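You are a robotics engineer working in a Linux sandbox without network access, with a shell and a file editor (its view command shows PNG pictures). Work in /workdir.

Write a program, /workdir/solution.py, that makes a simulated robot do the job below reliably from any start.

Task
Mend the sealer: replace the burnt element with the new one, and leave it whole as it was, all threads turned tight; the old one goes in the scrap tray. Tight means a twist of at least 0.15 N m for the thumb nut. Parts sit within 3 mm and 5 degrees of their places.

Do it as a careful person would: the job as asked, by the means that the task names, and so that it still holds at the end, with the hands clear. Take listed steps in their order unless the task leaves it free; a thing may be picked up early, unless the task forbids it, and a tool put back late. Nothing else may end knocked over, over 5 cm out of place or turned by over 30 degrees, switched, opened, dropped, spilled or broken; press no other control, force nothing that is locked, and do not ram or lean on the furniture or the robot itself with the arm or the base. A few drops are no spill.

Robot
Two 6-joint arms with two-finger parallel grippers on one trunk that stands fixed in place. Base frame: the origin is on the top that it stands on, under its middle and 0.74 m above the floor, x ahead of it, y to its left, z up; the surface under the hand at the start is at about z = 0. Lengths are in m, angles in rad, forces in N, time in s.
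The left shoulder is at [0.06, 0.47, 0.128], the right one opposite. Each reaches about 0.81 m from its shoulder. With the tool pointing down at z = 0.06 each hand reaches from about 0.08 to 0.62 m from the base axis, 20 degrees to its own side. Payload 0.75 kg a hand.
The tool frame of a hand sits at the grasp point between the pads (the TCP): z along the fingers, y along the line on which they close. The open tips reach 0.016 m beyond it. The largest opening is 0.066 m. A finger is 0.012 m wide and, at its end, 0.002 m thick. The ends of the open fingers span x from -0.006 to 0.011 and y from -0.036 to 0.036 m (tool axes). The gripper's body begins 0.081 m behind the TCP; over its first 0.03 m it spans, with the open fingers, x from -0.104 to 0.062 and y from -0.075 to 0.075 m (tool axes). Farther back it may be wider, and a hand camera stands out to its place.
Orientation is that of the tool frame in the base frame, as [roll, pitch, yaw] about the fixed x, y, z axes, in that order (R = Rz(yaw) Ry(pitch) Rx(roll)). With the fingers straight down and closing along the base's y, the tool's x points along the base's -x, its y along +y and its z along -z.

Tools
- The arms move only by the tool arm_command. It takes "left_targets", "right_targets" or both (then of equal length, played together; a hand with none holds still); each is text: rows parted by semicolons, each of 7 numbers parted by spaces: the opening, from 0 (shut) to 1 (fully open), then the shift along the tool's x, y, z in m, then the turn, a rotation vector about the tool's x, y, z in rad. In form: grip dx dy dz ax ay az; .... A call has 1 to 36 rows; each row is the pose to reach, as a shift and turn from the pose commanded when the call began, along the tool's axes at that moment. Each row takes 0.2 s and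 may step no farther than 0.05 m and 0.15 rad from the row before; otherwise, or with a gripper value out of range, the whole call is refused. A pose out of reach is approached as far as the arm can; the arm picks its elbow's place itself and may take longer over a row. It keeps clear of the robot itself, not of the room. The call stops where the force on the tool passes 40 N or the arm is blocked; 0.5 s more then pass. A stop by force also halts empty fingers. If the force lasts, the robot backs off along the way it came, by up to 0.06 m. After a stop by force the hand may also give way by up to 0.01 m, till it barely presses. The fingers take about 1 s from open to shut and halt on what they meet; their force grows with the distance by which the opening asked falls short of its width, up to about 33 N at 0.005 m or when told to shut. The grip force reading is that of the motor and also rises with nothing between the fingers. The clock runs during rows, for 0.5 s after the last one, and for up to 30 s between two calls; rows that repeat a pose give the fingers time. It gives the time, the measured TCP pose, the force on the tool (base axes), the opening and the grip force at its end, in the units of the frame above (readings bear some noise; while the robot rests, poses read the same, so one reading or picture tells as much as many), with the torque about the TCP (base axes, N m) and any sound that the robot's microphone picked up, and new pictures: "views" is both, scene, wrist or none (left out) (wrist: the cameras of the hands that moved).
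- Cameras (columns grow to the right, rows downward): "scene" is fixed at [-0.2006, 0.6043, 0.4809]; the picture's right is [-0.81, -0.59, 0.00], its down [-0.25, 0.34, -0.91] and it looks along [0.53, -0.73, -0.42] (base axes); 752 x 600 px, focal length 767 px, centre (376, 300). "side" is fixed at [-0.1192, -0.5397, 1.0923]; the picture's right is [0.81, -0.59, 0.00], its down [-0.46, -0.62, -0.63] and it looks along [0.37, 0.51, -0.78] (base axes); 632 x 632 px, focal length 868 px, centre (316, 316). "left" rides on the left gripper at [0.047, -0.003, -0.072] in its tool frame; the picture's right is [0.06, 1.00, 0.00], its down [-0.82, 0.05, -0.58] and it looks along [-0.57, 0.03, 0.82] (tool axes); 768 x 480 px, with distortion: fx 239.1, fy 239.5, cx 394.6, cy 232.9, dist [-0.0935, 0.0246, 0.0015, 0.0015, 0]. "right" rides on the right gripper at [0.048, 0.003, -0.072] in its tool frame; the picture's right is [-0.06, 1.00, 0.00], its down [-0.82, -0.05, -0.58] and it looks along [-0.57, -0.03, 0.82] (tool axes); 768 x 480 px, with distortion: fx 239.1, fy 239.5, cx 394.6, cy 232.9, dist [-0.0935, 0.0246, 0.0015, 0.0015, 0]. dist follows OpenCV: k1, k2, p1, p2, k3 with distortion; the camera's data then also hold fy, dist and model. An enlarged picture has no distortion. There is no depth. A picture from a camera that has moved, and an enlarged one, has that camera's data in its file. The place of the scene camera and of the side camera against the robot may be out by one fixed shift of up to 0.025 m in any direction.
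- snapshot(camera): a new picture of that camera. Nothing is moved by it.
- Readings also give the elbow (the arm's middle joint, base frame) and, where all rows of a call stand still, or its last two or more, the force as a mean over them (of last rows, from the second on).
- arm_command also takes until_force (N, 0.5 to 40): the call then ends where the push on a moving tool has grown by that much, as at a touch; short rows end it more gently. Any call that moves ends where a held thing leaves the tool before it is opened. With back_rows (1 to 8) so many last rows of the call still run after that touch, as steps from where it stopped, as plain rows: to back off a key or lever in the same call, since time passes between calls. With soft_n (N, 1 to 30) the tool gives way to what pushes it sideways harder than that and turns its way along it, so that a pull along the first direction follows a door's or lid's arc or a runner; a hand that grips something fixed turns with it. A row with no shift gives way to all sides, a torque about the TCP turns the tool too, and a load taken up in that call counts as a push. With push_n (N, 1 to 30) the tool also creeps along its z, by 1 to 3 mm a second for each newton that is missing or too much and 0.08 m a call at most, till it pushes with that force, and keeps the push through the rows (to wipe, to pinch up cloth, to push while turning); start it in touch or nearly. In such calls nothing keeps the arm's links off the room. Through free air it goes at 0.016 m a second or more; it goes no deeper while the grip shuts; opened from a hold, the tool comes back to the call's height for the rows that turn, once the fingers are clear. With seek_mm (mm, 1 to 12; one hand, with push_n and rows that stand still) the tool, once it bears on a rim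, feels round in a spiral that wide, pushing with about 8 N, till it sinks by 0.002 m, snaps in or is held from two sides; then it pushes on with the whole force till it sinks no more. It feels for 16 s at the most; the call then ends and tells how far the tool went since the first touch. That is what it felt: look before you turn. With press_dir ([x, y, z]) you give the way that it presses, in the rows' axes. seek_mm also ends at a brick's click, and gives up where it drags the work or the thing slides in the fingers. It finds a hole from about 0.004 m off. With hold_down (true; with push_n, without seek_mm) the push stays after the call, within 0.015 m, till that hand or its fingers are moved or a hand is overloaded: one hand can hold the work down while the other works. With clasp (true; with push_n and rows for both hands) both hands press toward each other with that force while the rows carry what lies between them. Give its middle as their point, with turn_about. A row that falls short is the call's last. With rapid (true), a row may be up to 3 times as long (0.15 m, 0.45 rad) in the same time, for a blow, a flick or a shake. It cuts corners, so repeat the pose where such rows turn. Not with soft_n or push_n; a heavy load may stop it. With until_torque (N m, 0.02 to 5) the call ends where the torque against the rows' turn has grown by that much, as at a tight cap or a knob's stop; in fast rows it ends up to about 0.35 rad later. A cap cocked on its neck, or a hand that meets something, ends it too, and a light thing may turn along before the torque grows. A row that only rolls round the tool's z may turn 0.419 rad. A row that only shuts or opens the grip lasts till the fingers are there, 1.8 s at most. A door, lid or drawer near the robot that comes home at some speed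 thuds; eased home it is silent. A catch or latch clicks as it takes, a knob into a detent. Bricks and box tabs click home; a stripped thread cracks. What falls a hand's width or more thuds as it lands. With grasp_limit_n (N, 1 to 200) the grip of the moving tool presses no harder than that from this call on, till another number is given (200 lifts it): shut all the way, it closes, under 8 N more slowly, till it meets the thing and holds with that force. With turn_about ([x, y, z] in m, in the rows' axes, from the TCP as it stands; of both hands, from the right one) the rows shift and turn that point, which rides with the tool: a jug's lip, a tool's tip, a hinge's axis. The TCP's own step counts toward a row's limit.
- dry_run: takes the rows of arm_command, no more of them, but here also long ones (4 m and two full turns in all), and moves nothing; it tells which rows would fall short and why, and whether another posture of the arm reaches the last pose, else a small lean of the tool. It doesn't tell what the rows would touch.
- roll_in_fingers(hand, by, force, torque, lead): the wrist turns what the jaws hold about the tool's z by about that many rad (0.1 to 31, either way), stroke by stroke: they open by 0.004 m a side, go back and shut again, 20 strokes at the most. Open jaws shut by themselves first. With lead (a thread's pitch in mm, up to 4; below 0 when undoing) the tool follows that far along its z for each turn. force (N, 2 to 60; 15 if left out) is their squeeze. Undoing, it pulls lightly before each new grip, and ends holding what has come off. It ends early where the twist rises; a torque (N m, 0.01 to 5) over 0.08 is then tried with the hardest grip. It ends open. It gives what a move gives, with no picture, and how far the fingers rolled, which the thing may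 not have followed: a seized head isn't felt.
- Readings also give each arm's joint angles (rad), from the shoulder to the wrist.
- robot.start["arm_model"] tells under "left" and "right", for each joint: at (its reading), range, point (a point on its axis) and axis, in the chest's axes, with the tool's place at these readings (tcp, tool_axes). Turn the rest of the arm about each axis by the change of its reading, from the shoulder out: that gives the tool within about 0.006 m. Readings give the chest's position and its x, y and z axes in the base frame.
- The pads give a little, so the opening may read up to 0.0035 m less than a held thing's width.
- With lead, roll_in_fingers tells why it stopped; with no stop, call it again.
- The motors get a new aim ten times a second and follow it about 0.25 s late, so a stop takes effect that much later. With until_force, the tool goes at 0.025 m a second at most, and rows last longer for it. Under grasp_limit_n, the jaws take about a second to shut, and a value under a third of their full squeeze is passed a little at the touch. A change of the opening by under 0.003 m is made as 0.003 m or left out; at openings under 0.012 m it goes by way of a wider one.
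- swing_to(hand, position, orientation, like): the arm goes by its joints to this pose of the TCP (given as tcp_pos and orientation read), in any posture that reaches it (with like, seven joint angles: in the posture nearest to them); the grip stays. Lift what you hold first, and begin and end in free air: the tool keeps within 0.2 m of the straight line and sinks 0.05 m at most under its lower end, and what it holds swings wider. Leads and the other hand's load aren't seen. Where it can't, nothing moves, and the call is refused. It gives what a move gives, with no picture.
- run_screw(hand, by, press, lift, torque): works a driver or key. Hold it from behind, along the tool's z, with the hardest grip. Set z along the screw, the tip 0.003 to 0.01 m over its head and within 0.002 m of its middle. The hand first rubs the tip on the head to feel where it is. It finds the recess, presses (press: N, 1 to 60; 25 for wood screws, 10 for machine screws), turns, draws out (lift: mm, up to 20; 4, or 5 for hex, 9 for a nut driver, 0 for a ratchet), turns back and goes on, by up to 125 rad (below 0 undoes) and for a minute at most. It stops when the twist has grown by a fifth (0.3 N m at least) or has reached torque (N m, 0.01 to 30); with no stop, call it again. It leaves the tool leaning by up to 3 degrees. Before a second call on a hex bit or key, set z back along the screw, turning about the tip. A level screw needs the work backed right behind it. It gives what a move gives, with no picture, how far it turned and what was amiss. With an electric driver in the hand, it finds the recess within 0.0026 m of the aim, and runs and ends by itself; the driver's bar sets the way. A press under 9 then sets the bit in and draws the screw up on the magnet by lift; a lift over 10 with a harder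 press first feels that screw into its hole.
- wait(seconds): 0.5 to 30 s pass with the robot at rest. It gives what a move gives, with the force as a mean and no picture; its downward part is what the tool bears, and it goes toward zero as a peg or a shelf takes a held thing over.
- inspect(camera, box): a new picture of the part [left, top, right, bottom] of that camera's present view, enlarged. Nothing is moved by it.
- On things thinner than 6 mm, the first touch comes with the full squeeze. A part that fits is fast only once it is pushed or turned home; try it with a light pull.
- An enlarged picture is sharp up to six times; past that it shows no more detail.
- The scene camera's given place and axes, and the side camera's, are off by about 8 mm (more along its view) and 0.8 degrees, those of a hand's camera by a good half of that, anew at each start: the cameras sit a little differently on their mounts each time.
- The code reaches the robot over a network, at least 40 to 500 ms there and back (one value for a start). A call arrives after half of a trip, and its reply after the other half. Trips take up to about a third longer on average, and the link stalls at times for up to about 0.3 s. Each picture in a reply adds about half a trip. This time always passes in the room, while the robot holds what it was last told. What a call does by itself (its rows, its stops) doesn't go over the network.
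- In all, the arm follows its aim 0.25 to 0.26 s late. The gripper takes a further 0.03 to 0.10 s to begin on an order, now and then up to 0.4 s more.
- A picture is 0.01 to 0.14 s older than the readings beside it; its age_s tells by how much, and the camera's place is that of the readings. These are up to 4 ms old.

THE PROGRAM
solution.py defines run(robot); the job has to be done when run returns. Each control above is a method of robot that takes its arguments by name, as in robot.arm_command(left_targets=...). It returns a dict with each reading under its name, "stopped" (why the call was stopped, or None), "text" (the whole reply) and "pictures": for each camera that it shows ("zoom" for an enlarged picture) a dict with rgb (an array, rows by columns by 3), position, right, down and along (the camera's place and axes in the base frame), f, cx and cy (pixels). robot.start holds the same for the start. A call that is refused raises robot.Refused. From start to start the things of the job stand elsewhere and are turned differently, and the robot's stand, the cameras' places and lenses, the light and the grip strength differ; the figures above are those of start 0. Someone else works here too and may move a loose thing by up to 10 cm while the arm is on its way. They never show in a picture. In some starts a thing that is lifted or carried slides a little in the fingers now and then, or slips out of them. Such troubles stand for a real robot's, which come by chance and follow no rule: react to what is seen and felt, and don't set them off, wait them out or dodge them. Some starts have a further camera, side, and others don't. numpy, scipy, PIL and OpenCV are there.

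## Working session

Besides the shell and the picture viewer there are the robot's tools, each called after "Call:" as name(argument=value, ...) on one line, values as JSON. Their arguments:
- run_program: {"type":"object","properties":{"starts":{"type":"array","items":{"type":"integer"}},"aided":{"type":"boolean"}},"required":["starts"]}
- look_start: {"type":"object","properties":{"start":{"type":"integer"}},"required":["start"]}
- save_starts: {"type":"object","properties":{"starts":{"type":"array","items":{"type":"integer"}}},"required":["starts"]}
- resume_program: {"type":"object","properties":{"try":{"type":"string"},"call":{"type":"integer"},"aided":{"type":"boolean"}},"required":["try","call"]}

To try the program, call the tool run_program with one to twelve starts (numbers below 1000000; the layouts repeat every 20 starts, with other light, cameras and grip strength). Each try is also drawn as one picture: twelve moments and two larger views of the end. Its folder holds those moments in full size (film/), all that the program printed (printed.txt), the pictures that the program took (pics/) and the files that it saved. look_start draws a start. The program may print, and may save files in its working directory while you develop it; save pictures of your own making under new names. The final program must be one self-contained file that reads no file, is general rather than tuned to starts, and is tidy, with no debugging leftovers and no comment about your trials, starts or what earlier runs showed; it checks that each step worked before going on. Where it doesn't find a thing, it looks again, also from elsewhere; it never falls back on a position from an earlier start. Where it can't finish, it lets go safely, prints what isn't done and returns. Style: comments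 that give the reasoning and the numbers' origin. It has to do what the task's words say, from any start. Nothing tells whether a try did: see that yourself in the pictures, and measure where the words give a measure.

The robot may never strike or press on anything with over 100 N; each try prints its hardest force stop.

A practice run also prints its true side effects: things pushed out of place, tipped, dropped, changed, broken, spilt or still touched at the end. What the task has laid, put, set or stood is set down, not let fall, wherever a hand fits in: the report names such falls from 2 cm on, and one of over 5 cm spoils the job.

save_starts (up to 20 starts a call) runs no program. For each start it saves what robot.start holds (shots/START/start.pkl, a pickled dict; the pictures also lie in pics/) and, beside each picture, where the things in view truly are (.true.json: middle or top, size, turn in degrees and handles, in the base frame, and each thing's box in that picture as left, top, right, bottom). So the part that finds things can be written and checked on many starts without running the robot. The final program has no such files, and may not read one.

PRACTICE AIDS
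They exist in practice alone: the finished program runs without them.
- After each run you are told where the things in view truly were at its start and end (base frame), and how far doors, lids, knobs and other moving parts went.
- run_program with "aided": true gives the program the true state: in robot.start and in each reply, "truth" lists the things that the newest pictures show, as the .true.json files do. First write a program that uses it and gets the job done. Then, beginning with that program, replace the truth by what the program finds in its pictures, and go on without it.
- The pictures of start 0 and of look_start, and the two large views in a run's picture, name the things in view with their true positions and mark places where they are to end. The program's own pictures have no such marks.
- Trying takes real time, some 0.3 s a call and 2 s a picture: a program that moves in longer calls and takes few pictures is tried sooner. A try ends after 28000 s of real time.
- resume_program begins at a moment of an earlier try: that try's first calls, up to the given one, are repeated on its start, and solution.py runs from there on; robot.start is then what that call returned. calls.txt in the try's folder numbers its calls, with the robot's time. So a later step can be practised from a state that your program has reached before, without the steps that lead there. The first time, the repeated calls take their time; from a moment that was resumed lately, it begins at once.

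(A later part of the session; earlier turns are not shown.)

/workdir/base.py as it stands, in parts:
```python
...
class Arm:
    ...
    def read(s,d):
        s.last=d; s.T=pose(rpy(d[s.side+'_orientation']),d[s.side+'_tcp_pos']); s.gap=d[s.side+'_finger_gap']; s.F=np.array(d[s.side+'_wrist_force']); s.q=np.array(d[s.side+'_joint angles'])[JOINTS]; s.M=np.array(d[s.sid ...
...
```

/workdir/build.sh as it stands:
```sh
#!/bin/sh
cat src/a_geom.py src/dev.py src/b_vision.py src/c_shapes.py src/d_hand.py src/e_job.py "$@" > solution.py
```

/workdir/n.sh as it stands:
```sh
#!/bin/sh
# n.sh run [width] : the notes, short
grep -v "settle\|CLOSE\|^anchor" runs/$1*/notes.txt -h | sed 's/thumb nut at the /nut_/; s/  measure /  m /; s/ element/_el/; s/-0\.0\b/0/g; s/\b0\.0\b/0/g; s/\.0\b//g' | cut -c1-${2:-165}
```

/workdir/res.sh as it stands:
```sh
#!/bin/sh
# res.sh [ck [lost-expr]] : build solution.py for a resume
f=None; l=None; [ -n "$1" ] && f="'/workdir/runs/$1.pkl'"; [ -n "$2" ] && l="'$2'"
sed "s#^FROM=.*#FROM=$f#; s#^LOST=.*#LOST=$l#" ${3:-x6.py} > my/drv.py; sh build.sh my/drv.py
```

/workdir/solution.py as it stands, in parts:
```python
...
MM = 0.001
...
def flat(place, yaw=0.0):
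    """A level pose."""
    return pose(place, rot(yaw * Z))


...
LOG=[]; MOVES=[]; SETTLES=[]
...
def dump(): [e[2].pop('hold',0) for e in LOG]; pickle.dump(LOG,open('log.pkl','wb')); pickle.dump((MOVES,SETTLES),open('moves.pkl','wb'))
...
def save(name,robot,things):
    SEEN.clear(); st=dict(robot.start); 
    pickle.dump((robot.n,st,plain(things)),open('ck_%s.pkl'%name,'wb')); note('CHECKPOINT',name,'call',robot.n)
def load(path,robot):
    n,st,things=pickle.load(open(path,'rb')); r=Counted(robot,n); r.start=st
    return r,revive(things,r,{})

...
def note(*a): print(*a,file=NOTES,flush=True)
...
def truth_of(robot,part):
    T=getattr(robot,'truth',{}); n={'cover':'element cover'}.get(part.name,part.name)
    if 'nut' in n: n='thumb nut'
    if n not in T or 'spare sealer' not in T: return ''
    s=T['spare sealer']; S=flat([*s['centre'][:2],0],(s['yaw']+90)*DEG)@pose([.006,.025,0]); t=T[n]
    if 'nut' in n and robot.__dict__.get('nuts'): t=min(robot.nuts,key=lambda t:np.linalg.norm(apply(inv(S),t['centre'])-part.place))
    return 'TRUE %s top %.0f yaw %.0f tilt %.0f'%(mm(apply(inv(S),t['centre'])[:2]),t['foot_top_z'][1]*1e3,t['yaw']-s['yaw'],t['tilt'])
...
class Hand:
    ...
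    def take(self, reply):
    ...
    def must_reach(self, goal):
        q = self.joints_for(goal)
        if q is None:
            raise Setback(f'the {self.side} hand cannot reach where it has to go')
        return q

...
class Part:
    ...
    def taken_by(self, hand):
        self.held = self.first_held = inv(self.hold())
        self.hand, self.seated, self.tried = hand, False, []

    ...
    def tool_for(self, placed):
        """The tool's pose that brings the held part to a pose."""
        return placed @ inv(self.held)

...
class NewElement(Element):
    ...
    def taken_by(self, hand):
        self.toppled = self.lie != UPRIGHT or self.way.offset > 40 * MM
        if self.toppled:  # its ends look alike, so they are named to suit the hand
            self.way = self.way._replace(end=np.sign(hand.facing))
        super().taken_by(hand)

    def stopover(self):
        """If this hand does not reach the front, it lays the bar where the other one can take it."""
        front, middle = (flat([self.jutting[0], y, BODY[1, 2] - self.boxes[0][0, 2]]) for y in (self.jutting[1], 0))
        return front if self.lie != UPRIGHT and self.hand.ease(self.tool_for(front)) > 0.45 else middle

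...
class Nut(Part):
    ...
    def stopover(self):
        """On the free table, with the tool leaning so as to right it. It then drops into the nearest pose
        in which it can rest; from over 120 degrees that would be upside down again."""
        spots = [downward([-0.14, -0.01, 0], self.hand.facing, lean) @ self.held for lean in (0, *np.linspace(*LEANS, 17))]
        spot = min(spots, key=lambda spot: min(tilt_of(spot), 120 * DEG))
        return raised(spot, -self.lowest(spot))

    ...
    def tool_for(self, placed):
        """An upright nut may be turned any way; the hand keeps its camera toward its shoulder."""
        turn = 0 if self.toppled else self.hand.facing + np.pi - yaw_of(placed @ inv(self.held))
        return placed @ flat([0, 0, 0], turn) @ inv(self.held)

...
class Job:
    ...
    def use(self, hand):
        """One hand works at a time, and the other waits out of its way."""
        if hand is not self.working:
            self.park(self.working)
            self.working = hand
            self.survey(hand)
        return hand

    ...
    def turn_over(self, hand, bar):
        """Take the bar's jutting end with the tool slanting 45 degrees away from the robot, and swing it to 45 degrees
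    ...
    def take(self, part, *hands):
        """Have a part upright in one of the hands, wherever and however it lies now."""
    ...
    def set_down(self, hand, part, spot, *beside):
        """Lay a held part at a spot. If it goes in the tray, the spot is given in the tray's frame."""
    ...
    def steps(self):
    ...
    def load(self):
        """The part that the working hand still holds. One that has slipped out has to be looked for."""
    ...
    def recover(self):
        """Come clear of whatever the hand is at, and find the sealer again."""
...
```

```bash
cd /workdir && sed -n 760,1000p src/e_job.py; cat src/f_run.py
```

```text
    def mount(self, hand, part):
        """Lower a held part over its pins or studs. If it fails twice, the aim is tried a little to each side."""
        for nudge in (0 * X, 0 * X, Y, -Y, X, -X):
            entry = pose(nudge * MM) @ raised(part.seat, part.entry)
            above = raised(part.tool_for(entry), 42 * MM)
            if part is self.cover:  # from right above, it hides most of the sealer
                self.travel(hand, pose(-65 * MM * X) @ above)
                self.look(hand)
            self.travel(hand, above)
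            if part is self.nuts[1]:
                self.place_cover(hand)
            elif part is not self.cover:
                hand.jolted(3 * MM)
            self.check(hand, self.sealer, part)
            hand.move(hand.tool_at(hand.over(part.tool_for(entry), 8 * MM)), step=8 * MM)
            for _ in range(6):
                self.check(hand, self.sealer, part)
                before = hand.q
                hand.settle(hand.over(part.tool_for(entry), 6 * MM), part.tolerance, part.held[:3, 3])
                if hand.q is before:
                    break
            gap = part.place[2] - entry[2, 3]
            note('  aim', ps(inv(entry) @ hand.tool_at(hand.sunk(hand.q, gap)) @ part.held), 'hover', mm(gap))  # DEV
            hand.sink(gap + part.drop + 2 * MM, 1.5 * MM)
            hand.jolted()
            self.check(hand, part)
            left = part.error()[1] - (part.entry - part.drop)
            note('  mounted' if left < 0.55 * part.drop else '  NOT MOUNTED', mm(left), hand.force)  # DEV
            if left < min(0.55 * part.drop, 4 * MM):
                return
            hand.sink(-part.drop - 4 * MM)
        raise Setback(f'the {part.name} does not go on')

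    def put_on(self, part, *hands):
        """Put the element or the cover in its place, and see that it sits there once it is let go."""
        self.find(part, hands[0])
        if not part.seated:
            hand = self.take(part, *hands)
            self.mount(hand, part)
            self.let_go(hand, part, part.seat[2, 3])
        self.check(self.working, part)
        note('  seated', mm(part.error()))  # DEV
        part.seated = part.in_place()
        if not part.seated:
            raise Setback(f'the {part.name} does not sit in its place')

    # -- turning nuts --

    def close_on_seated(self, hand, nut):
        nut.way = Way(0)
        if not self.close_on(hand, nut):
            raise Setback(f'the {nut.name} sits otherwise than it seemed')
        nut.tight = False

    def regrip(self, hand, nut, angle):
        """Open, roll the wrist back to about a joint angle, see where the nut has got to, and take it by its flats."""
        hand.grip(nut.opening)
        hand.roll(angle)
        hand.jolted()
        if not self.measure(hand, nut, hand.view(nut.place, 140)):
            hand.roll(angle / 2)  # the lamp's glare may be off the nut from another side
            self.check(hand, nut)
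        wanted = hand.must_reach(nut.grasp(hand))
        wanted[ROLL] = angle + wrapped(wanted[ROLL] - angle, 30 * DEG)
        hand.roll(wanted[ROLL])
        hand.settle(wanted, ROUGHLY)
        hand.grip(0)
        note('  nut in tool', mm(apply(inv(hand.tool), nut.place)), 'gap', mm(hand.gap))  # DEV
        if abs(hand.gap - nut.width) > 4 * MM:
            raise Setback(f'the fingers missed the {nut.name}')

    def comes_off(self, hand, nut):
        """End a stroke in a light pull, 4 mm of the arm's spring. The thread lets the hand rise by 1 mm at most.
        A nut that follows farther is in the hand; otherwise the hand comes down again."""
        hand.roll(1.3 - STROKE)
        before, height = hand.q, hand.place[2]
        hand.roll(-STROKE, -1, -4 * MM, 0.14)
        note('  pull: rose', mm(hand.place - hand.tool_at(before)[:3, 3]), hand.force)  # DEV
        if hand.place[2] > height + 1.2 * MM:
            hand.sink(-4 * MM)
            nut.taken_by(hand)
            self.check(hand, nut)
            if nut.error()[1] > 8.5 * MM:
                return True
            nut.left_at(nut.place[2], seated=True)
        hand.follow([np.r_[before[:ROLL], hand.q[ROLL]]])
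        return False

    def unscrew(self, hand, nut):
        """A stroke raises the nut by 0.9 mm, until it runs off its thread 6.3 mm above its seat.
        Let go there it might topple, so each of the last strokes tries whether it is free."""
        for _ in range(14):
            note('heights', mm(nut.error()[1]))  # DEV
            if nut.error()[1] < 5.4 * MM:
                hand.roll(-STROKE)
            elif self.comes_off(hand, nut):
                return self.lift(hand, nut, 5 * MM)
            self.regrip(hand, nut, STROKE)
        raise Setback(f'the {nut.name} does not come off')

    def screw_down(self, hand, nut):
        """Whole strokes, and short steps over the last 2.6 mm: the twist rises by 0.1 N m in 0.1 rad once the nut is
        home, and at about 0.55 N m the pads ride over its corners."""
        idle = np.median(hand.idle_twists)
        for _ in range(14):
            if nut.error()[1] > 2.6 * MM:
                hand.roll(STROKE, 1, 1 * MM)
                note('  stroke twist %.2f idle %.2f' % (hand.twist, idle))  # DEV
            else:
                twists = []  # DEV
                while hand.q[ROLL] < STROKE:
                    hand.roll(hand.q[ROLL] + (0.1 if hand.twist - idle > 0.07 else 0.25), 0.5)
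                    twists.append(hand.twist)  # DEV
                    if hand.twist - idle > TIGHT:
                        note('twists', np.round(twists, 2))  # DEV
                        nut.tight = True
                        return self.let_go(hand, nut, nut.place[2])
            self.regrip(hand, nut, -STROKE)
        raise Setback(f'the {nut.name} does not get tight')

    # -- the steps: each can be begun again from wherever a setback has left things --

    def find_the_sealer(self):
        pictures = self.robot.start['pictures']
        for _ in range(3):
            found = self.find_sealer([View(picture) for picture in pictures.values()], flat([0.3, 0, 0]), 0.2)
            if found is not None:
                for hand in (self.left, self.right):
                    hand.rebase(found)
                self.working = self.left
                return
            for hand in (self.left, self.right):
                hand.move(downward([0.16, hand.place[1], max(hand.place[2], 0.2) + 0.02]))
            pictures = {camera: self.robot.snapshot(camera=camera)['pictures'][camera] for camera in pictures}
        raise Setback('the sealer cannot be seen')

    def get_ready(self):
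        """The black fingers show best against the bare table."""
        for hand, y in ((self.left, 0.25), (self.right, -0.05)):
            hand.anchor()
            for x, yaw in ((-0.14, 0), (-0.17, 0), (-0.14, hand.facing)):
                self.travel(hand, downward([x, y, 0.2], yaw), FULL_GAP)
                if hand.find_fingers():
                    break
            else:
                raise Setback(f'the {hand.side} camera does not show its fingertips')
        self.check(self.use(self.right), self.sealer, self.cover)

    def take_nut_off(self, nut):
        hand = self.use(self.right)
        self.find(nut, hand)
        if nut.seated:
            self.close_on_seated(hand, nut)
            self.unscrew(hand, nut)
        self.set_down(self.take(nut, hand), nut, nut.aside)

    def take_cover_off(self):
        self.set_down(self.take(self.cover, self.right), self.cover, self.cover.aside)

    def scrap_element(self):
        def in_tray():
            corners = apply(inv(self.tray.pose) @ self.burnt.pose, corners_of(self.burnt.boxes[0]))
            return self.burnt.hand is None and (abs(corners[:, :2]) < TRAY[1, :2]).all() and (corners[:, 2] < 0).all()

        for part in (self.tray, self.burnt):
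            self.find(part, self.left)
        if not in_tray():
            hand = self.take(self.burnt, self.left)
            self.set_down(hand, self.burnt, flat([0, 0, TRAY_FLOOR - self.burnt.lowest(np.eye(4))]), self.tray)
        if not in_tray():
            raise Setback('the burnt element is not in the tray')

    def put_nut_on(self, nut):
        hand = self.use(self.right)
        self.find(nut, hand)
        if not nut.seated:
            nut.tight = False
            self.mount(self.take(nut, hand), nut)
            off_axis = np.linalg.norm(apply(nut.held, [0 * Z, NUT[0] * Z])[:, :2], axis=1).max()
            nut.left_at(nut.place[2], seated=True)
            if off_axis > 3 * MM:  # it has slid in the fingers, and the wrist would crank it round the stud
                self.regrip(hand, nut, hand.q[ROLL])
        elif not nut.tight:
            self.close_on_seated(hand, nut)
        if not nut.tight:
            self.screw_down(hand, nut)
        self.travel(hand, self.vantages(hand)[0][1], FULL_GAP)
        self.place_cover(hand)
        self.check(hand, nut)
        note('  tight at', mm(nut.error()))  # DEV
        if nut.error()[1] > 2 * MM:
            nut.tight = False
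            raise Setback(f'the {nut.name} is not down on the cover')

    def steps(self):
        return [('find the sealer', self.find_the_sealer),
                ('get the hands ready', self.get_ready),
                *[(f'take off the {nut.name}', partial(self.take_nut_off, nut)) for nut in self.nuts],
                ('take off the cover', self.take_cover_off),
                ('put the burnt element in the scrap tray', self.scrap_element),
                ('put in the new element', partial(self.put_on, self.fresh, self.right, self.left)),
                ('put the cover back', partial(self.put_on, self.cover, self.right)),
                *[(f'screw the {nut.name} back on', partial(self.put_nut_on, nut)) for nut in self.nuts[::-1]],
                ('take the hands clear', lambda: self.park(self.working))]

    # -- when something has gone wrong --

    def load(self):
        """The part that the working hand still holds. One that has slipped out has to be looked for."""
        for part in self.loose:
            if part.hand is not None:
                if part.gripped():
                    return part
                part.left_at(None)
                part.seen, part.dropped = False, True
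        return None

    def recover(self):
        """Come clear of whatever the hand is at, and find the sealer again."""
        hand = self.working
        if hand is not None:
            hand.take(self.robot.wait(seconds=1))
            hand.bias[:] = 0  # it may have been learnt while the hand bore on something
            if self.load() is None and hand.opening == 0:
                hand.grip(min(hand.gap + 7 * MM, 31 * MM))
            if hand.place[2] < TRAVEL:
                hand.sink(-15 * MM)
            self.survey(hand)

    def give_up(self):
        """Lay down what is held, and take the hand clear."""
        if self.working is not None:
            for step in (self.recover,
                         lambda: self.load() and self.set_down(self.working, self.load(), self.load().aside),
                         lambda: self.park(self.working)):
                try:
                    step()
                except (Setback, self.robot.Refused) as trouble:
                    print(f'While stopping: {trouble}.')


ATTEMPTS = 8  # of each step


def run(robot):
    job = Job(robot)
    steps = job.steps()
    for number, (what, step) in enumerate(steps):
        for attempt in range(ATTEMPTS):
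            try:
                if attempt:
                    job.recover()
                step()
                break
            except (Setback, robot.Refused) as trouble:
                print(f'Could not {what}: {trouble}.')
        else:
            job.give_up()
            print('Not done:', '; '.join(what for what, _ in steps[number:]) + '.')
            return
    print('The sealer is mended.')
```

```bash
cd /workdir && cat src/d_hand.py; cat src/dev.py
```

```text
# ---------------------------------------------------------------------------------------------
# An arm: its kinematics, what its readings are worth, and how to bring it somewhere exactly
# ---------------------------------------------------------------------------------------------

JOINTS = [0, 1, 3, 4, 5, 6]  # of the seven listed, the third does not move
SHOULDER, ELBOW, ROLL = 1, 2, 5
FULL_GAP = 66 * MM


class Chain:
    """An arm's kinematics in the base frame, from robot.start['arm_model']."""

    def __init__(self, start, side):
        model, chest = start['arm_model'][side], np.array(start['chest position'])
        self.zero = np.array(model['at'])[JOINTS]
        self.points = np.array(model['point'])[JOINTS] + chest
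        self.axes = unit(np.array(model['axis'])[JOINTS])
        self.range = np.array(model['range'])[JOINTS]
        self.tool = pose(np.array(model['tcp']) + chest, squared_up(model['tool_axes']))

    def solve(self, q):
        """The tool's pose, and a point and the direction of each joint's axis."""
        t, points, axes = np.eye(4), [], []
        for point, axis, turn in zip(self.points, self.axes, rot(self.axes * (q - self.zero)[:, None])):
            points.append(apply(t, point))
            axes.append(t[:3, :3] @ axis)
            t = t @ pose(point - turn @ point, turn)
        return t @ self.tool, np.array(points), np.array(axes)

    def forward(self, q):
        return self.solve(q)[0]

    def jacobian(self, q, about=(0, 0, 0)):
        tool, points, axes = self.solve(q)
        return np.r_[np.cross(axes, apply(tool, about) - points).T, axes.T]

    def inverse(self, goal, q):
        """The joint angles near q that give the pose, or None."""
        for _ in range(40):
            error = twist(self.forward(q), goal)
            if abs(error).max() < 1e-6:
                return q
            jacobian = self.jacobian(q)
            step = np.linalg.solve(jacobian.T @ jacobian + 1e-6 * np.eye(6), jacobian.T @ error)
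            q = q + step * min(1, 0.4 / abs(step).max())
        return None

    def weight(self, q):
        """About what torque (N m) the arm's weight puts on each joint: 8 N at each link's middle."""
        tool, points, axes = self.solve(q)
        links = {1: points[1] + points[2], 2: points[2] + points[4], 4: points[4] + tool[:3, 3]}
        return np.array([sum(axes[j] @ np.cross(ends / 2 - points[j], -8 * Z)
                             for k, ends in links.items() if k >= j) for j in range(6)])


class Hand:
    """One arm with its gripper and camera. Poses given to it and by it are true poses in the sealer's frame.

    The readings are off by up to a centimetre and some degrees. A Kalman filter learns why from every
    sight of the sealer; its state is the joints' offsets (6), their sag under weight (6), the error in the
    sealer's place (6), and the error in the camera's seat about the fingertips (6)."""

    # A joint comes to rest off its command by its sag, less its friction on the side from which it came, give or
    # take the scatter (rad, and rad for each N m of weight; all measured in free moves).
    SAG = np.array([0, 3.2, 2.4, 0, 0, 0]) * 1e-3
    FRICTION = np.array([2.5, 8, 9, 2, 4, 3.5]) * 1e-3
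    LOADED_FRICTION = np.array([0, 1.6, 0, 0, 0, 0]) * 1e-3
    SCATTER = np.array([2.4, 3.5, 6, 3.3, 4.3, 3.3]) * 1e-3
    # The shortest step that breaks a joint loose for sure.
    RUN_UP = np.array([7, 5, 6, 12, 12, 12]) * 1e-3

    def __init__(self, robot, side):
        self.robot, self.side = robot, side
        self.facing = 90 * DEG if side == 'right' else -90 * DEG  # the yaw with the camera toward its shoulder
        self.chain = Chain(robot.start, side)
        self.take(robot.start)
        self.commanded, self.anchored, self.opening = self.read, False, 1.0
        self.mount = inv(self.read) @ View(robot.start['pictures'][side]).camera
        self.from_base = np.eye(4)
        self.bias = np.zeros(6)  # what this arm's joints rest off by beyond that
        self.idle_twists = []  # what the wrist's own friction reads as, rolling clockwise
        self.state = np.zeros(24)
        self.doubt = np.diag(np.r_[[0.035] * 6, 0, 0.004, 0.006, 0.01, 0.01, 0,
                                   0.02, 0.02, 0.002, 0.004, 0.004, 0.03, [0.0003] * 3, [0.01] * 3] ** 2)
        self.seen_at = self.q

    # -- what the arm knows of itself --

    def take(self, reply):
        self.reply = reply
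        self.read = pose(reply[self.side + '_tcp_pos'],
                         Rotation.from_euler('xyz', reply[self.side + '_orientation']).as_matrix())
        self.angles = list(reply[self.side + '_joint angles'])
        coarse = np.array(self.angles)[JOINTS]
        fine = self.chain.inverse(self.read, coarse)
        self.q = coarse if fine is None else fine
        self.gap = reply[self.side + '_finger_gap']
        self.force = np.array(reply[self.side + '_wrist_force'])  # DEV
        self.twist = -self.read[:3, 2] @ reply[self.side + '_ft_torque']

    def tool_at(self, q, state=None):
        state = self.state if state is None else state
        bent = q + state[:6] + state[6:12] * self.chain.weight(q)
        return small(state[12:18]) @ self.from_base @ self.chain.forward(bent)

    def seat(self, state=None):
        state = self.state if state is None else state
        return pose(TIP * Z) @ small(state[18:]) @ pose(-TIP * Z) @ self.mount

    @property
    def tool(self):
        return self.tool_at(self.q)

    @property
    def place(self):
        return self.tool[:3, 3]

    def joints_for(self, goal):
        """The joint readings at which the tool truly has this pose, or None if it is out of reach."""
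        wanted = inv(small(self.state[12:18]) @ self.from_base) @ goal
        # Start from the usual posture, turned toward the goal, so that the elbow stays up.
        seed = self.chain.zero.copy()
        tool, points, axes = self.chain.solve(seed)
        old, new = tool[:3, 3] - points[0], wanted[:3, 3] - points[0]
        seed[0] += axes[0, 2] * (np.arctan2(new[1], new[0]) - np.arctan2(old[1], old[0]))
        seed[ROLL] += axes[ROLL] @ twist(self.chain.forward(seed), wanted)[3:]
        bent = self.chain.inverse(wanted, seed)
        if bent is None:
            return None
        q = bent - self.state[:6]
        q = q - self.state[6:12] * self.chain.weight(q - self.state[6:12] * self.chain.weight(q))
        q[ROLL] = (q[ROLL] + np.pi) % (2 * np.pi) - np.pi
        return q if (q > self.chain.range[:, 0]).all() and (q < self.chain.range[:, 1]).all() else None

    def must_reach(self, goal):
        q = self.joints_for(goal)
        if q is None:
            raise Setback(f'the {self.side} hand cannot reach where it has to go')
        return q

    def ease(self, goal):
        """How far the elbow is still bent at a pose (rad); 0 if it is out of reach."""
        q = self.joints_for(goal)
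        return 0 if q is None else q[ELBOW]

    def within_reach(self, goal):
        """The pose, drawn toward the shoulder as far as it takes to keep the elbow bent."""
        for _ in range(15):
            if self.ease(goal) > 0.45:
                break
            goal = pose(5 * MM * unit((apply(self.from_base, self.chain.points[0]) - goal[:3, 3]) * (X + Y))) @ goal
        return goal

    def solids(self, q, gap):
        """The corners of the convex parts of the arm, the gripper and its fingers at these joint angles."""
        _, points, axes = self.chain.solve(q)
        tool, to_sealer = self.tool_at(q), self.tool_at(q) @ inv(self.chain.forward(q))
        solids = [apply(tool, corners_of(part)) for part in GRIPPER] + [apply(tool, hull) for hull in finger_hulls(gap)]
        for link, joint, following in ((UPPER_ARM, 1, 2), (FOREARM, 2, 4)):
            along = unit(points[following] - points[joint])
            solids.append(apply(to_sealer @ pose(points[joint], np.c_[along, axes[joint], np.cross(along, axes[joint])]), link))
        return solids

    # -- looking --

    def view(self, around=None, width=200):
        """A picture from the hand's camera: the whole, or `width` pixels of it round a point, enlarged."""
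        if around is None:
            reply = self.reply if self.side in self.reply.get('pictures', {}) else self.robot.snapshot(camera=self.side)
            picture = reply['pictures'][self.side]
            self.reply = {}
        else:
            whole = View(self.robot.start['pictures'][self.side])
            whole.camera = self.tool @ self.seat()
            half = np.array([width, width * whole.height / whole.width]) / 2
            middle = np.clip(whole.pixels(np.array(around)), half, np.array([whole.width, whole.height]) - half)
            box = [int(v) for v in np.r_[middle - half, middle + half]]
            picture = self.robot.inspect(camera=self.side, box=box)['pictures']['zoom']
        view = View(picture)
        view.close, view.camera = True, self.tool @ self.seat()
        blocked = np.zeros(view.blocked.shape, np.uint8)
        for hull in finger_hulls(self.gap):
            corners = view.project(apply(inv(self.seat()), hull))
            cv2.fillConvexPoly(blocked, cv2.convexHull(corners.astype(np.int32)), 1)
        rim = int(view.focal[0] / 239 * 2 + 1) * 2 + 1
        view.blocked = cv2.dilate(blocked, np.ones((rim, rim), np.uint8)) > 0
        # What the filter's state leaves out grows with the way that the arm has come since its last look.
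        drift = 0.0007 + 0.004 * min(1, np.linalg.norm(self.q - self.seen_at))
        self.doubt[:6, :6] += np.diag(np.array([0.5, 0.5, 0.7, 1, 1, 1]) * drift) ** 2
        self.seen_at = self.q
        view.picture = picture  # DEV
        return view

    def find_fingers(self):
        """Find where the camera sits against the fingertips: it differs by millimetres at each start."""
        view = self.view(apply(self.tool, [0, 0, 0.005]), 280)
        view.blocked[:] = False
        fit = Fit([view], lambda eye: finger_edges(self.gap), self.tool, spread_of(6 * MM, 0.005), 22)
        note('fingers', self.side, ps(inv(self.tool) @ fit.pose), '%.2f' % fit.share)  # DEV
        if fit.share > 0.85:
            self.mount = inv(fit.pose) @ view.camera
        return fit.share > 0.85

    def camera(self, state):
        return self.tool_at(self.q, state) @ self.seat(state)

    def slope(self, placed):
        """How a thing at this pose would seem to shift and turn for an error in each part of the state."""
        seen = inv(placed) @ self.camera(self.state)
        return np.stack([six(seen @ inv(self.camera(self.state + 1e-5 * e)) @ placed) / 1e-5 for e in np.eye(24)], 1)

    def doubt_about(self, placed):
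        slope = self.slope(placed)
        return slope @ self.doubt @ slope.T

    def learn(self, view, fit):
        """Learn where the hand truly is from a fit in the view just taken, whose spread included the hand's doubt.
        Gives the fitted pose as the corrected hand sees it."""
        gain = self.doubt @ self.slope(fit.expected).T @ np.linalg.inv(fit.prior)
        self.state = self.state + gain @ six(inv(fit.expected) @ fit.pose)
        self.doubt = self.doubt - gain @ (fit.prior - fit.spread) @ gain.T
        seen, view.camera = inv(view.camera) @ fit.pose, self.camera(self.state)
        return view.camera @ seen

    def rebase(self, sealer):
        """Take note that the sealer has been found at this pose, and not where it was thought to be."""
        self.from_base = inv(sealer) @ small(self.state[12:18]) @ self.from_base
        self.state[12:18] = 0
        self.jolted(8 * MM)

    def jolted(self, shift=1.5 * MM):
        """The sealer is light: any touch may have moved it by about so much."""
        self.doubt[12:18, 12:18] += spread_of([shift, shift, 0], [0, 0, shift / 0.15])

    # -- moving --

    def anchor(self):
        """Rows count from the commanded pose, which no reading tells: at the start and after a stop it lies
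        millimetres off the arm's. A swing to the pose that is read, in free air, makes it known."""
        if not self.anchored:
            self.commanded = self.read
            self.take(self.robot.swing_to(
                hand=self.side, position=self.read[:3, 3].tolist(), like=self.angles,
                orientation=Rotation.from_matrix(self.read[:3, :3]).as_euler('xyz').tolist()))
            note('anchor', ps(inv(self.commanded) @ self.read), self.reply['text'][:200].replace('\n', '|'))  # DEV
            self.anchored = True

    def send(self, poses, opening=None):
        """Play commanded poses (as the robot reads them): a row each, or more where a step is too long."""
        self.opening = self.opening if opening is None else min(1.0, opening / FULL_GAP)
        steps = []
        for a, b in zip([self.commanded] + poses, poses):
            step = six(inv(a) @ b)
            only_rolls = abs(step[[0, 1, 3, 4]]).max() < 1e-4
            count = 1 + int(max(np.linalg.norm(step[:3]) / 0.045, np.linalg.norm(step[3:]) / (0.4 if only_rolls else 0.14)))
            steps += [a @ small(step * (k + 1) / count) for k in range(count)]
        while steps:
            rows, steps = [np.round(six(inv(self.commanded) @ p), 6) for p in steps[:36]], steps[36:]
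            text = '; '.join(' '.join(f'{v:.6f}' for v in (self.opening, *row)) for row in rows)
            reply = self.robot.arm_command(**{self.side + '_targets': text})
            self.take(reply)
            self.commanded = self.commanded @ small(rows[-1])
            if reply['stopped']:
                note('STOP', reply['stopped'])  # DEV
                self.commanded, self.anchored = self.read, False
                raise Setback(f'the {self.side} hand was {reply["stopped"]}')

    def command(self, q, way):
        """The pose to command for joint angles. Each joint's command runs ahead by its friction on the side to which
        it is going (`way` 1 or -1); with 0 it is commanded to the middle of its friction, and stays stuck."""
        weight = self.chain.weight(q)
        self.last = q - self.SAG * weight - self.bias + way * (self.FRICTION + self.LOADED_FRICTION * abs(weight))  # DEV
        return self.chain.forward(q - self.SAG * weight - self.bias + way * (self.FRICTION + self.LOADED_FRICTION * abs(weight)))

    def follow(self, route, opening=None):
        """Pass through joint angles."""
        way, poses = np.zeros(6), []
        for a, b in zip([self.q] + route, route):
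            way = np.clip(way + (b - a) / 0.004, -1, 1)
            poses.append(self.command(b, way))
        self.send(poses + poses[-1:], opening)
        watch(self, route)  # DEV
        short = np.linalg.norm((self.chain.forward(route[-1]) - self.read)[:3, 3])
        if short > 10 * MM: note('  SHORT', mm(short))  # DEV
        if self.anchored and short > 25 * MM:  # the cover resting on its studs makes 16 mm, friction up to 8 more
            raise Setback(f'the {self.side} hand is held up')
        MOVES.append((self.side, route[-1], way, self.last, self.q, len(route), route[-1] - route[max(0, len(route) - 3)], True))  # DEV

    def move(self, *goals, step=25 * MM, opening=None):
        """Go in straight lines through true poses; the wrist turns as the joints do."""
        route = [self.q]
        for goal in goals:
            a, b = route[-1], self.must_reach(goal)
            first, last = self.chain.forward(a)[:3, 3], self.chain.forward(b)[:3, 3]
            turn = max(np.linalg.norm((self.chain.jacobian(q) @ (b - a))[3:]) for q in (a, b))
            count = 1 + int(max(np.linalg.norm(last - first) / step, turn / 0.12))
            for u in np.arange(1, count + 1) / count:
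                near = a + (b - a) * u
                q = self.chain.inverse(pose(first + (last - first) * u, self.chain.forward(near)[:3, :3]), near)
                route.append(near if q is None else q)
            route.append(b)  # a row of rest, or the trailing arm would cut the corner
        self.follow(route[1:-1], opening)

    def sunk(self, q, depth):
        """The joint angles after the tool has sunk. At the sealer's height the shoulder alone swings it nearly
        straight down, while the other joints stay stuck and so keep its aim. Lower down it takes all of them."""
        jacobian = self.chain.jacobian(q)
        swing = jacobian[:3, SHOULDER]
        if np.linalg.norm(swing[:2]) < 0.2 * abs(swing[2]) or q[ELBOW] < 0.8:
            return q - np.eye(6)[SHOULDER] * depth / swing[2]
        return q - np.linalg.solve(jacobian, np.eye(6)[2]) * depth

    def over(self, goal, height):
        """The joint angles from which the tool sinks by this height to a pose."""
        return self.sunk(self.must_reach(goal), -height)

    def sink(self, depth, step=2 * MM):
        count = 1 + int(abs(depth) / step)
        self.follow([self.sunk(self.q, depth * (k + 1) / count) for k in range(count)])

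    def grip(self, gap):
        """Set the fingers to a gap while the joints rest in the middle of their friction."""
        self.follow([self.q], gap)

    def settle(self, wanted, tolerance, about=(0, 0, 0), tries=12):
        """Bring the joints to angles, within a tolerance for the shift and turn of the point `about`.

        A joint sticks until its command is several milliradians off and then jumps, so it cannot take a small step.
        The joints that help most back off and come in again, while the others stay stuck where they are."""
        for attempt in range(tries + 1):
            q = self.q
            slope = np.kron(np.eye(2), self.from_base[:3, :3]) @ self.chain.jacobian(q, about) / np.array(tolerance)[:, None]
            error = slope @ (wanted - q)
            if np.linalg.norm(error) < 1 + 0.07 * attempt or attempt == tries:
                return
            options = []
            for moving in itertools.product((False, True), repeat=6):
                if any(moving):
                    moving, change = np.array(moving), np.zeros(6)
                    change[moving] = np.linalg.lstsq(slope[:, moving], error, rcond=None)[0]
                    cost = np.sum((error - slope @ change) ** 2) + np.sum((slope * self.SCATTER * moving) ** 2)
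                    options.append((cost, moving, change))
            _, moving, change = min(options, key=lambda option: option[0])
            # A short step is made by going past the mark and coming back; the shoulder does so from above.
            short = abs(change) < self.RUN_UP
            way = np.where((change < 0) ^ short, -1, 1)
            way[SHOULDER] = 1 if short[SHOULDER] else way[SHOULDER]
            way, mark = way * moving, q + change
            away = self.command(np.where(short, mark - way * self.RUN_UP, q), np.where(short, -way, way))
            there = self.command(mark, way)
            last = self.last  # DEV
            self.send([away, away, self.command(mark - way * 0.003, way), there, there])
            self.bias = np.clip(self.bias + 0.12 * np.clip(self.q - mark, -0.008, 0.008), -0.008, 0.008)
            SETTLES.append((self.side, q, change, way, short, last, self.q, self.bias.copy()))  # DEV
            detail('  settle %.1f' % np.linalg.norm(error), mm(change), 'miss', mm(self.q - q - change), '-> %.1f' % np.linalg.norm(slope @ (wanted - self.q)))  # DEV

    def roll(self, angle, bearing=0.0, advance=0.0, step=0.35):
        """Turn the wrist alone to a joint angle. With bearing 1 the shoulder is about to slide down, with -1 up;
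        the command advances along the fingers during the turn."""
        first, turn = self.command(self.q, bearing * np.eye(6)[SHOULDER]), angle - self.q[ROLL]
        count = 1 + int(abs(turn) / step)
        before = self.place  # DEV
        self.send([first @ flat(advance * u * Z, turn * u) for u in np.r_[np.arange(count + 1) / count, 1]])
        if abs(turn) > 1: detail('  roll %.1f gap %.1f' % (turn, self.gap * 1e3), mm(self.place - before), self.force)  # DEV
        if self.opening > 0 and turn > 1:
            self.idle_twists.append(self.twist)
import pickle
np.set_printoptions(precision=4,suppress=True,linewidth=170)
LOG=[]; MOVES=[]; SETTLES=[]
def keep(name,pic,d,**kw): LOG.append((name,pic,dict({k:v for k,v in d.items() if k not in ('pictures','text')},**kw)))
def dump(): [e[2].pop('hold',0) for e in LOG]; pickle.dump(LOG,open('log.pkl','wb')); pickle.dump((MOVES,SETTLES),open('moves.pkl','wb'))
def mm(v): return '['+' '.join('%.1f'%x for x in np.ravel(v)*1e3)+']'
def dg(v): return '['+' '.join('%.1f'%x for x in np.degrees(np.ravel(v)))+']'
def ps(t): return mm(t[:3,3])+dg(rotvec(t[:3,:3]))
def tl(t): return mm(t[:3,3])+dg(t[:2,2])
def overlay(fit,view,im=None,scale=1):
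    if im is None: im=cv2.resize(view.rgb[:,:,::-1].astype(np.uint8),None,fx=scale,fy=scale,interpolation=cv2.INTER_CUBIC)
    sightings,error,limit,seen=fit.dev; k=0
    for s in sightings:
        n=len(s[1])
        if s[0] is view and id(view) in seen:
            edges,ins,st=seen[id(view)]; inl=np.zeros(len(ins),bool); inl[np.where(st)[0]]=(abs(error)<limit)[k:k+n]
            for p,o,i in zip(view.pixels(apply(fit.pose,edges.points)),ins,inl):
                if o: cv2.circle(im,tuple(((p+.5)*scale*8-4).astype(int)),8,(0,255,0) if i else (0,0,255),-1,cv2.LINE_AA,3)
        k+=n
    return im
def residuals(fit):
    sightings,error,limit,seen=fit.dev; names=np.concatenate([seen[id(s[0])][0].names[seen[id(s[0])][2]] for s in sightings])
    return ' '.join('%s %.1f'%(k,np.median(error[names==k])) for k in sorted(set(names)))
class Counted:
    def __init__(s,r,n=0): s.r,s.n,s.start,s.Refused,s.truth=r,n,r.start,r.Refused,{t['name']:t for t in r.start.get('truth',[])}
    def __getattr__(s,k):
        f=getattr(s.r,k)
        def g(**kw):
            s.n+=1; d=f(**kw)
            s.truth.update({t['name']:t for t in d.get('truth',[]) or []}); s.last=d
            if d.get('truth'): s.nuts=[t for t in d['truth'] if t['name']=='thumb nut']
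            if 'sound' in d.get('text','') or 'heard' in d.get('text',''): note('SOUND',[l for l in d['text'].split('\n') if 'sound' in l or 'heard' in l])
            return d
        return g
def plain(o):
    if isinstance(o,Counted): return ('@robot',)
    if isinstance(o,(Fit,View)): return None
    if type(o).__name__=='Way': return ('@way',tuple(o))
    if isinstance(o,dict): return {k:plain(v) for k,v in o.items()}
    if type(o) is list: return [plain(v) for v in o]
    if callable(o) and getattr(o,'__name__',None) in globals(): return ('@fn',o.__name__)
    if type(o).__module__==Counted.__module__ and hasattr(o,'__dict__') and not callable(o):
        if id(o) in SEEN: return ('@ref',id(o))
        SEEN.add(id(o)); return ('@obj',type(o).__name__,id(o),plain(o.__dict__))
    return o
def revive(o,robot,refs):
    if type(o) is tuple and o and type(o[0]) is str:
        if o[0]=='@robot': return robot
        if o[0]=='@way': return Way(*o[1])
        if o[0]=='@fn': return globals()[o[1]]
        if o[0]=='@ref': return refs[o[1]]
        if o[0]=='@obj':
            c=globals()[o[1]]; x=refs[o[2]]=c.__new__(c); x.__dict__.update(revive(o[3],robot,refs)); return x
    if isinstance(o,dict): return {k:revive(v,robot,refs) for k,v in o.items()}
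    if type(o) is list: return [revive(v,robot,refs) for v in o]
    return o
SEEN=set()
def save(name,robot,things):
    SEEN.clear(); st=dict(robot.start); 
    pickle.dump((robot.n,st,plain(things)),open('ck_%s.pkl'%name,'wb')); note('CHECKPOINT',name,'call',robot.n)
def load(path,robot):
    n,st,things=pickle.load(open(path,'rb')); r=Counted(robot,n); r.start=st
    return r,revive(things,r,{})

NOTES=open('notes.txt','w')
def note(*a): print(*a,file=NOTES,flush=True)
detail=note
def shown(name,view,hand,fit):
    key=id(view)
    if not (LOG and LOG[-1][2].get('key')==key):
        LOG.append(('',view.picture,dict(key=key,camera=view.camera,dots=[],hold=view)))
        if len(LOG)>1: LOG[-2][2].pop('hold',None)
    d=LOG[-1][2]; LOG[-1]=((LOG[-1][0]+' '+name).strip(),LOG[-1][1],d)
    if hand: d.update(tool=hand.tool,gap=hand.gap,q=hand.q)
    sightings,error,limit,seen=fit.dev
    if id(view) in seen:
        edges,ins,st=seen[id(view)]
        if len(error)==st.sum():
            inl=np.zeros(len(ins),bool); inl[np.where(st)[0]]=abs(error)<limit
            P=fit.pose
            d['dots'].append((view.pixels(apply(P,edges.points))[ins],inl[ins]))
def truth_of(robot,part):
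    T=getattr(robot,'truth',{}); n={'cover':'element cover'}.get(part.name,part.name)
    if 'nut' in n: n='thumb nut'
    if n not in T or 'spare sealer' not in T: return ''
    s=T['spare sealer']; S=flat([*s['centre'][:2],0],(s['yaw']+90)*DEG)@pose([.006,.025,0]); t=T[n]
    if 'nut' in n and robot.__dict__.get('nuts'): t=min(robot.nuts,key=lambda t:np.linalg.norm(apply(inv(S),t['centre'])-part.place))
    return 'TRUE %s top %.0f yaw %.0f tilt %.0f'%(mm(apply(inv(S),t['centre'])[:2]),t['foot_top_z'][1]*1e3,t['yaw']-s['yaw'],t['tilt'])
def sealer_truth(robot):
    s=getattr(robot,'truth',{}).get('spare sealer')
    if not s: return ''
    k=(*s['centre'][:2],s['yaw'],s['tilt'])
    if robot.__dict__.get('was')==k: return ''
    robot.was=k; return 'SEALER AT %s'%str(k)
def watch(hand,route):
    pts=np.concatenate([apply(P,np.linspace([x,b[0,1],z],[x,b[1,1],z],30)) for P,b in ((LEVER_OPEN,LEVER),(np.eye(4),POSTS)) for x in b[:,0] for z in b[:,2]])
    if hand.side=='right' and abs(hand.from_base[0,3])>.05:
        d=[(min(clearance(apply(inv(P),s),b) for P,b in ((LEVER_OPEN,LEVER),(np.eye(4),POSTS))),k,i) for i,q in enumerate(route) if i%2==0 or i==len(route)-1 for k,s in enumerate(hand.solids(q,hand.gap))]
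        if min(d)[0]<.010: note('  CLOSE',mm(min(d)[0]),'solid',min(d)[1],'row',min(d)[2],'of',len(route),tl(hand.tool_at(route[min(d)[2]])))
```

```bash
cd /workdir && cat > x11.py <<'EOF'
FROM=None
LOST=None
LAST=99
new_element_edges=burnt_element_edges=None
def shim(job,robot):
    if not hasattr(job,'rest'):
        new=Job(robot)
        for o,n in zip(job.loose,new.loose):
            n.__dict__.update({k:v for k,v in o.__dict__.items() if k in ('hand','held','first_held','lying','level','seen','seated','tight')})
        new.left,new.right,new.working=job.left,job.right,job.working
        job.__dict__=new.__dict__

def run(robot):
    robot,(job,k)=load(FROM,robot); shim(job,robot)
    part=job.fresh; hands=(job.right,job.left)
    def attempts(what,step):
        for attempt in range(4):
            try:
                if attempt: job.recover()
                step(); return True
            except (Setback,robot.Refused) as e:
                print('SETBACK',what,':',str(e)[:90],'call',robot.n); note('SETBACK',e,'call',robot.n)
    try:
        h=job.take(part,*hands); part.dropped=True
        print('took with',h.side,part.way)
        spot=flat(np.array([24,0,67])*MM)
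        if part.way.end*h.facing<0: spot=flat(np.array([24,0,67])*MM,np.pi)
        try: h.must_reach(part.tool_for(spot))
        except Setback: spot=spot@flat([0,0,0],np.pi)
        job.set_down(h,part,spot)
        h=job.take(part,job.left)
        part.lie=UPSIDE_DOWN; held=part.held; part.taken_by(h); spot=part.stopover(); part.lie=UPRIGHT; part.toppled=False
        job.set_down(h,part,spot)
        print('jutting',truth_of(robot,part),'call',robot.n); save('j',robot,(job,k))
        job.turn_over(job.use(job.left),part); print('turned',part.lie,truth_of(robot,part),'call',robot.n)
        note('===== real','pic',len(LOG))
        print('finished',attempts('finish',job.steps()[k][1]))
    finally: dump()
EOF
./res.sh 042_start7/ck_6 "" x11.py; tail -5 solution.py
```

```text
        print('jutting',truth_of(robot,part),'call',robot.n); save('j',robot,(job,k))
        job.turn_over(job.use(job.left),part); print('turned',part.lie,truth_of(robot,part),'call',robot.n)
        note('===== real','pic',len(LOG))
        print('finished',attempts('finish',job.steps()[k][1]))
    finally: dump()
```

Call:
resume_program(try="042_start7", call=224, aided=true)

```text
start 7: the program crashed; ended at 432 s after 42 calls; force stops 0; side effects: none; picture: runs/053_start7/film.png
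truly, at the start (base frame, m): new element middle [0.465, -0.102, 0.021], turned -89.0 degrees; element cover middle [0.278, -0.065, 0.067], turned -90.0 degrees; thumb nut middle [0.263, 0.005, 0.07], turned -90.0 degrees; thumb nut middle [0.263, -0.135, 0.07], turned -90.0 degrees; burnt element middle [0.297, -0.065, 0.069], turned -90.0 degrees; scrap top [0.327, 0.175, 0.004], turned -90.0 degrees; spare sealer arm middle [0.297, -0.35, 0.25], turned to 125.0 degrees (shut 0.0, open 125.0); spare sealer middle [0.291, -0.09, 0.056], turned -90.0 degrees; scrap tray middle [0.327, 0.175, 0.013], turned -90.0 degrees; element rest middle [0.465, -0.102, 0.008], turned -89.0 degrees; leaflet middle [0.648, 0.002, 0.133], turned -91.0 degrees; bottle cap middle [0.237, 0.405, 0.011], turned 90.0 degrees; refill bottle middle [0.327, 0.465, 0.07], turned -168.0 degrees; refill bottle middle [0.412, 0.465, 0.07], turned -121.0 degrees
truly, at the end (base frame, m): new element middle [0.321, -0.067, 0.063], turned 91.0 degrees; element cover middle [0.142, -0.069, 0.009], turned -89.0 degrees; thumb nut middle [0.129, -0.211, 0.009], turned -67.0 degrees; thumb nut middle [0.179, -0.206, 0.009], turned -23.0 degrees; burnt element middle [0.329, 0.176, 0.009], turned 0.0 degrees; scrap top [0.327, 0.175, 0.004], turned -90.0 degrees; spare sealer middle [0.289, -0.09, 0.056], turned -89.0 degrees; element rest middle [0.465, -0.102, 0.008], turned -89.0 degrees; spare sealer arm middle [0.298, -0.35, 0.25], turned to 125.0 degrees (shut 0.0, open 125.0); scrap tray middle [0.327, 0.175, 0.013], turned -90.0 degrees; leaflet middle [0.648, 0.002, 0.133], turned -91.0 degrees; bottle cap middle [0.237, 0.405, 0.011], turned 90.0 degrees
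truly, parts that move: spare sealer arm turns from 0 (shut) to 125 (open) degrees: 125 at the start, 125 to 125 on the way, 125 at the end
took with right Way(end=-1, offset=0.04, lean=0.2617993877991494)
Traceback (most recent call last):
  File "solution.py", line 2086, in run
    h=job.take(part,job.left)
  File "solution.py", line 1784, in take
    self.lift(hand, part, part.entry + 3 * MM)
    ~~~~~~~~~^^^^^^^^^^^^^^^^^^^^^^^^^^^^^^^^^
  File "solution.py", line 1759, in lift
    hand.sink(-height)
    ~~~~~~~~~^^^^^^^^^
  File "solution.py", line 1009, in sink
    self.follow([self.sunk(self.q, depth * (k + 1) / count) for k in range(count)])
    ~~~~~~~~~~~^^^^^^^^^^^^^^^^^^^^^^^^^^^^^^^^^^^^^^^^^^^^^^^^^^^^^^^^^^^^^^^^^^^^
  File "solution.py", line 971, in follow
    self.send(poses + poses[-1:], opening)
    ~~~~~~~~~^^^^^^^^^^^^^^^^^^^^^^^^^^^^^
  File "solution.py", line 956, in send
    raise Setback(f'the {self.side} hand was {reply["stopped"]}')
<run_path>.Setback: the left hand was stopped in row 7 (left hand): the held thing left the tool; the commanded pose is now the measured one
```

```bash
cd /workdir && cat f.sh; ./f.sh 053_start7 190 | tail -24
```

```text
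#!/bin/sh
# f.sh run [width]: the notes without the weak finds and plain looks
./n.sh $1 ${2:-150} | grep -v "^    flat" | awk '/  find /{ if ($0 ~ /\] (0\.[89][0-9]|1\.00|1) /) print; next} /^look/{ if ($0 ~ /SEALER/) print; next} {print}'
sealer 0.93 192 [-0.5 0.7 -0.2][0.2 0.1 0]
look 0 r 0.92 191 moved [0 0.5 0.1] [-18.5 -40.1 185.6][0 -0.1] gap 66 SEALER AT (0.289, -0.09, -89, 0)
  find new_el upright [25] 0.89 174 [170.4 -39.7 25.4][-0.1 0 0.1]  TRUE [169.8 -40.1] top 25 yaw 0 tilt 0
grasp right (Way(end=-1, offset=0.04, lean=0.2617993877991494), 3) [11 16.7]
  m new_el 1.00 226 [169.3 -38.6 25.1][-0.2 -0.1 -0.2]  moved [-1 0.6 0.3]  TRUE [169.8 -40.1] top 25 yaw 0 tilt 0
  m new_el 0.93 211 [169.1 -38.3 24.9][-0.1 -0.1 -0.2]  moved [-0.3 -0.1 -0.5]  TRUE [169.8 -40.1] top 25 yaw 0 tilt 0
  m new_el 0.94 212 [169.1 -38.2 25.1][-0.1 -0.1 -0.3]  moved [0.1 -0.1 0.2]  TRUE [169.8 -40.1] top 25 yaw 0 tilt 0
  grasp off by [0.3 0.5 -0.8][0.4 0.2 0.2]
  gap [13]
  m new_el 0.94 185 [167.9 -38.3 48.6][0.1 -15.1 -1]  moved [-0.8 -0.3 1.7] held [-0.4 -0.3 1.8][-0.1 0 -0.2] TRUE [169.8 -40.1] top 51 yaw -1 tilt 17
  m new_el 0.98 192 [24.6 -1.3 172.9][0.2 -5.1 -179.3]  moved [-0.2 0.1 -2] held [-0.1 -0.4 -0.2][2.6 0 -0.1] TRUE [25.4 -2.5] top 178 yaw 180 tilt 3
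  m new_el 0.99 193 [24.1 -1.2 95.8][0.2 -0.7 -179.7]  moved [0 0 0.1] held [-0.1 -0.4 -0.1][2.7 0 -0.1] TRUE [24.4 -1.5] top 96 yaw 180 tilt 1
  set down [-0.5 1.1 2][0 0.2 0.1] [-1.4 -2.2  7.7]
  m new_el 0.97 202 [24.6 -0.9 67.1][0 0 -179.8]  moved [-0.7 0.7 -2]  TRUE [24.4 -1.5] top 67 yaw 180 tilt 0
grasp left (Way(end=1, offset=0.04, lean=-0.08726646259971647), 1) [0.2 3.2]
sealer 0.94 184 [0.5 -0.6 -0.2][0 0.2 0.3]
  m new_el 0.99 199 [24.6 -0.8 67.5][0 -0.1 -179.8]  moved [-0.1 0.2 0.5]  TRUE [24.4 -1.5] top 67 yaw 180 tilt 0
  m new_el 0.88 180 [24.5 -0.8 67.5][0 -0.1 -179.8]  moved [-0.1 -0.1 0.1]  TRUE [24.4 -1.5] top 67 yaw 180 tilt 0
  m new_el 0.86 175 [24.4 -0.9 67.5][0 -0.1 -179.8]  moved [-0.1 -0.1 0]  TRUE [24.4 -1.5] top 67 yaw 180 tilt 0
  grasp off by [0 1.3 -1.2][0.2 0.2 -0.3]
  gap [13]
STOP stopped in row 7 (left hand): the held thing left the tool; the commanded pose is now the measured one
```

```bash
cd /workdir && python - <<'EOF'
s=open('x11.py').read()
i=s.index("    try:\n        h=job.take")
s=s[:i]+'''    def first():
        h=job.take(part,*hands); part.dropped=True
        spot=flat(np.array([24,0,67])*MM)
        if part.way.end*h.facing<0: spot=flat(np.array([24,0,67])*MM,np.pi)
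        job.set_down(h,part,spot)
    def second():
        h=job.take(part,job.left); part.dropped=True
        lie=part.lie
        part.lie=UPSIDE_DOWN; part.taken_by(h); spot=part.stopover(); part.lie=lie; part.toppled=False
        job.set_down(h,part,spot)
        print('jutting',truth_of(robot,part),'call',robot.n); save('j',robot,(job,k))
    def third():
        job.turn_over(job.use(job.left),part); print('turned',part.lie,truth_of(robot,part),'call',robot.n)
    try:
        if RIGHT_FIRST: attempts('first',first)
        attempts('second',second)
        try: third()
        except Setback as e: print('SETBACK turn',e); job.recover()
        note('===== real','pic',len(LOG))
        print('finished',attempts('finish',job.steps()[k][1]))
    finally: dump()
RIGHT_FIRST=True
'''
open('x11.py','w').write(s)
EOF
./res.sh 042_start7/ck_6 "" x11.py
```

```text
(no output)
```

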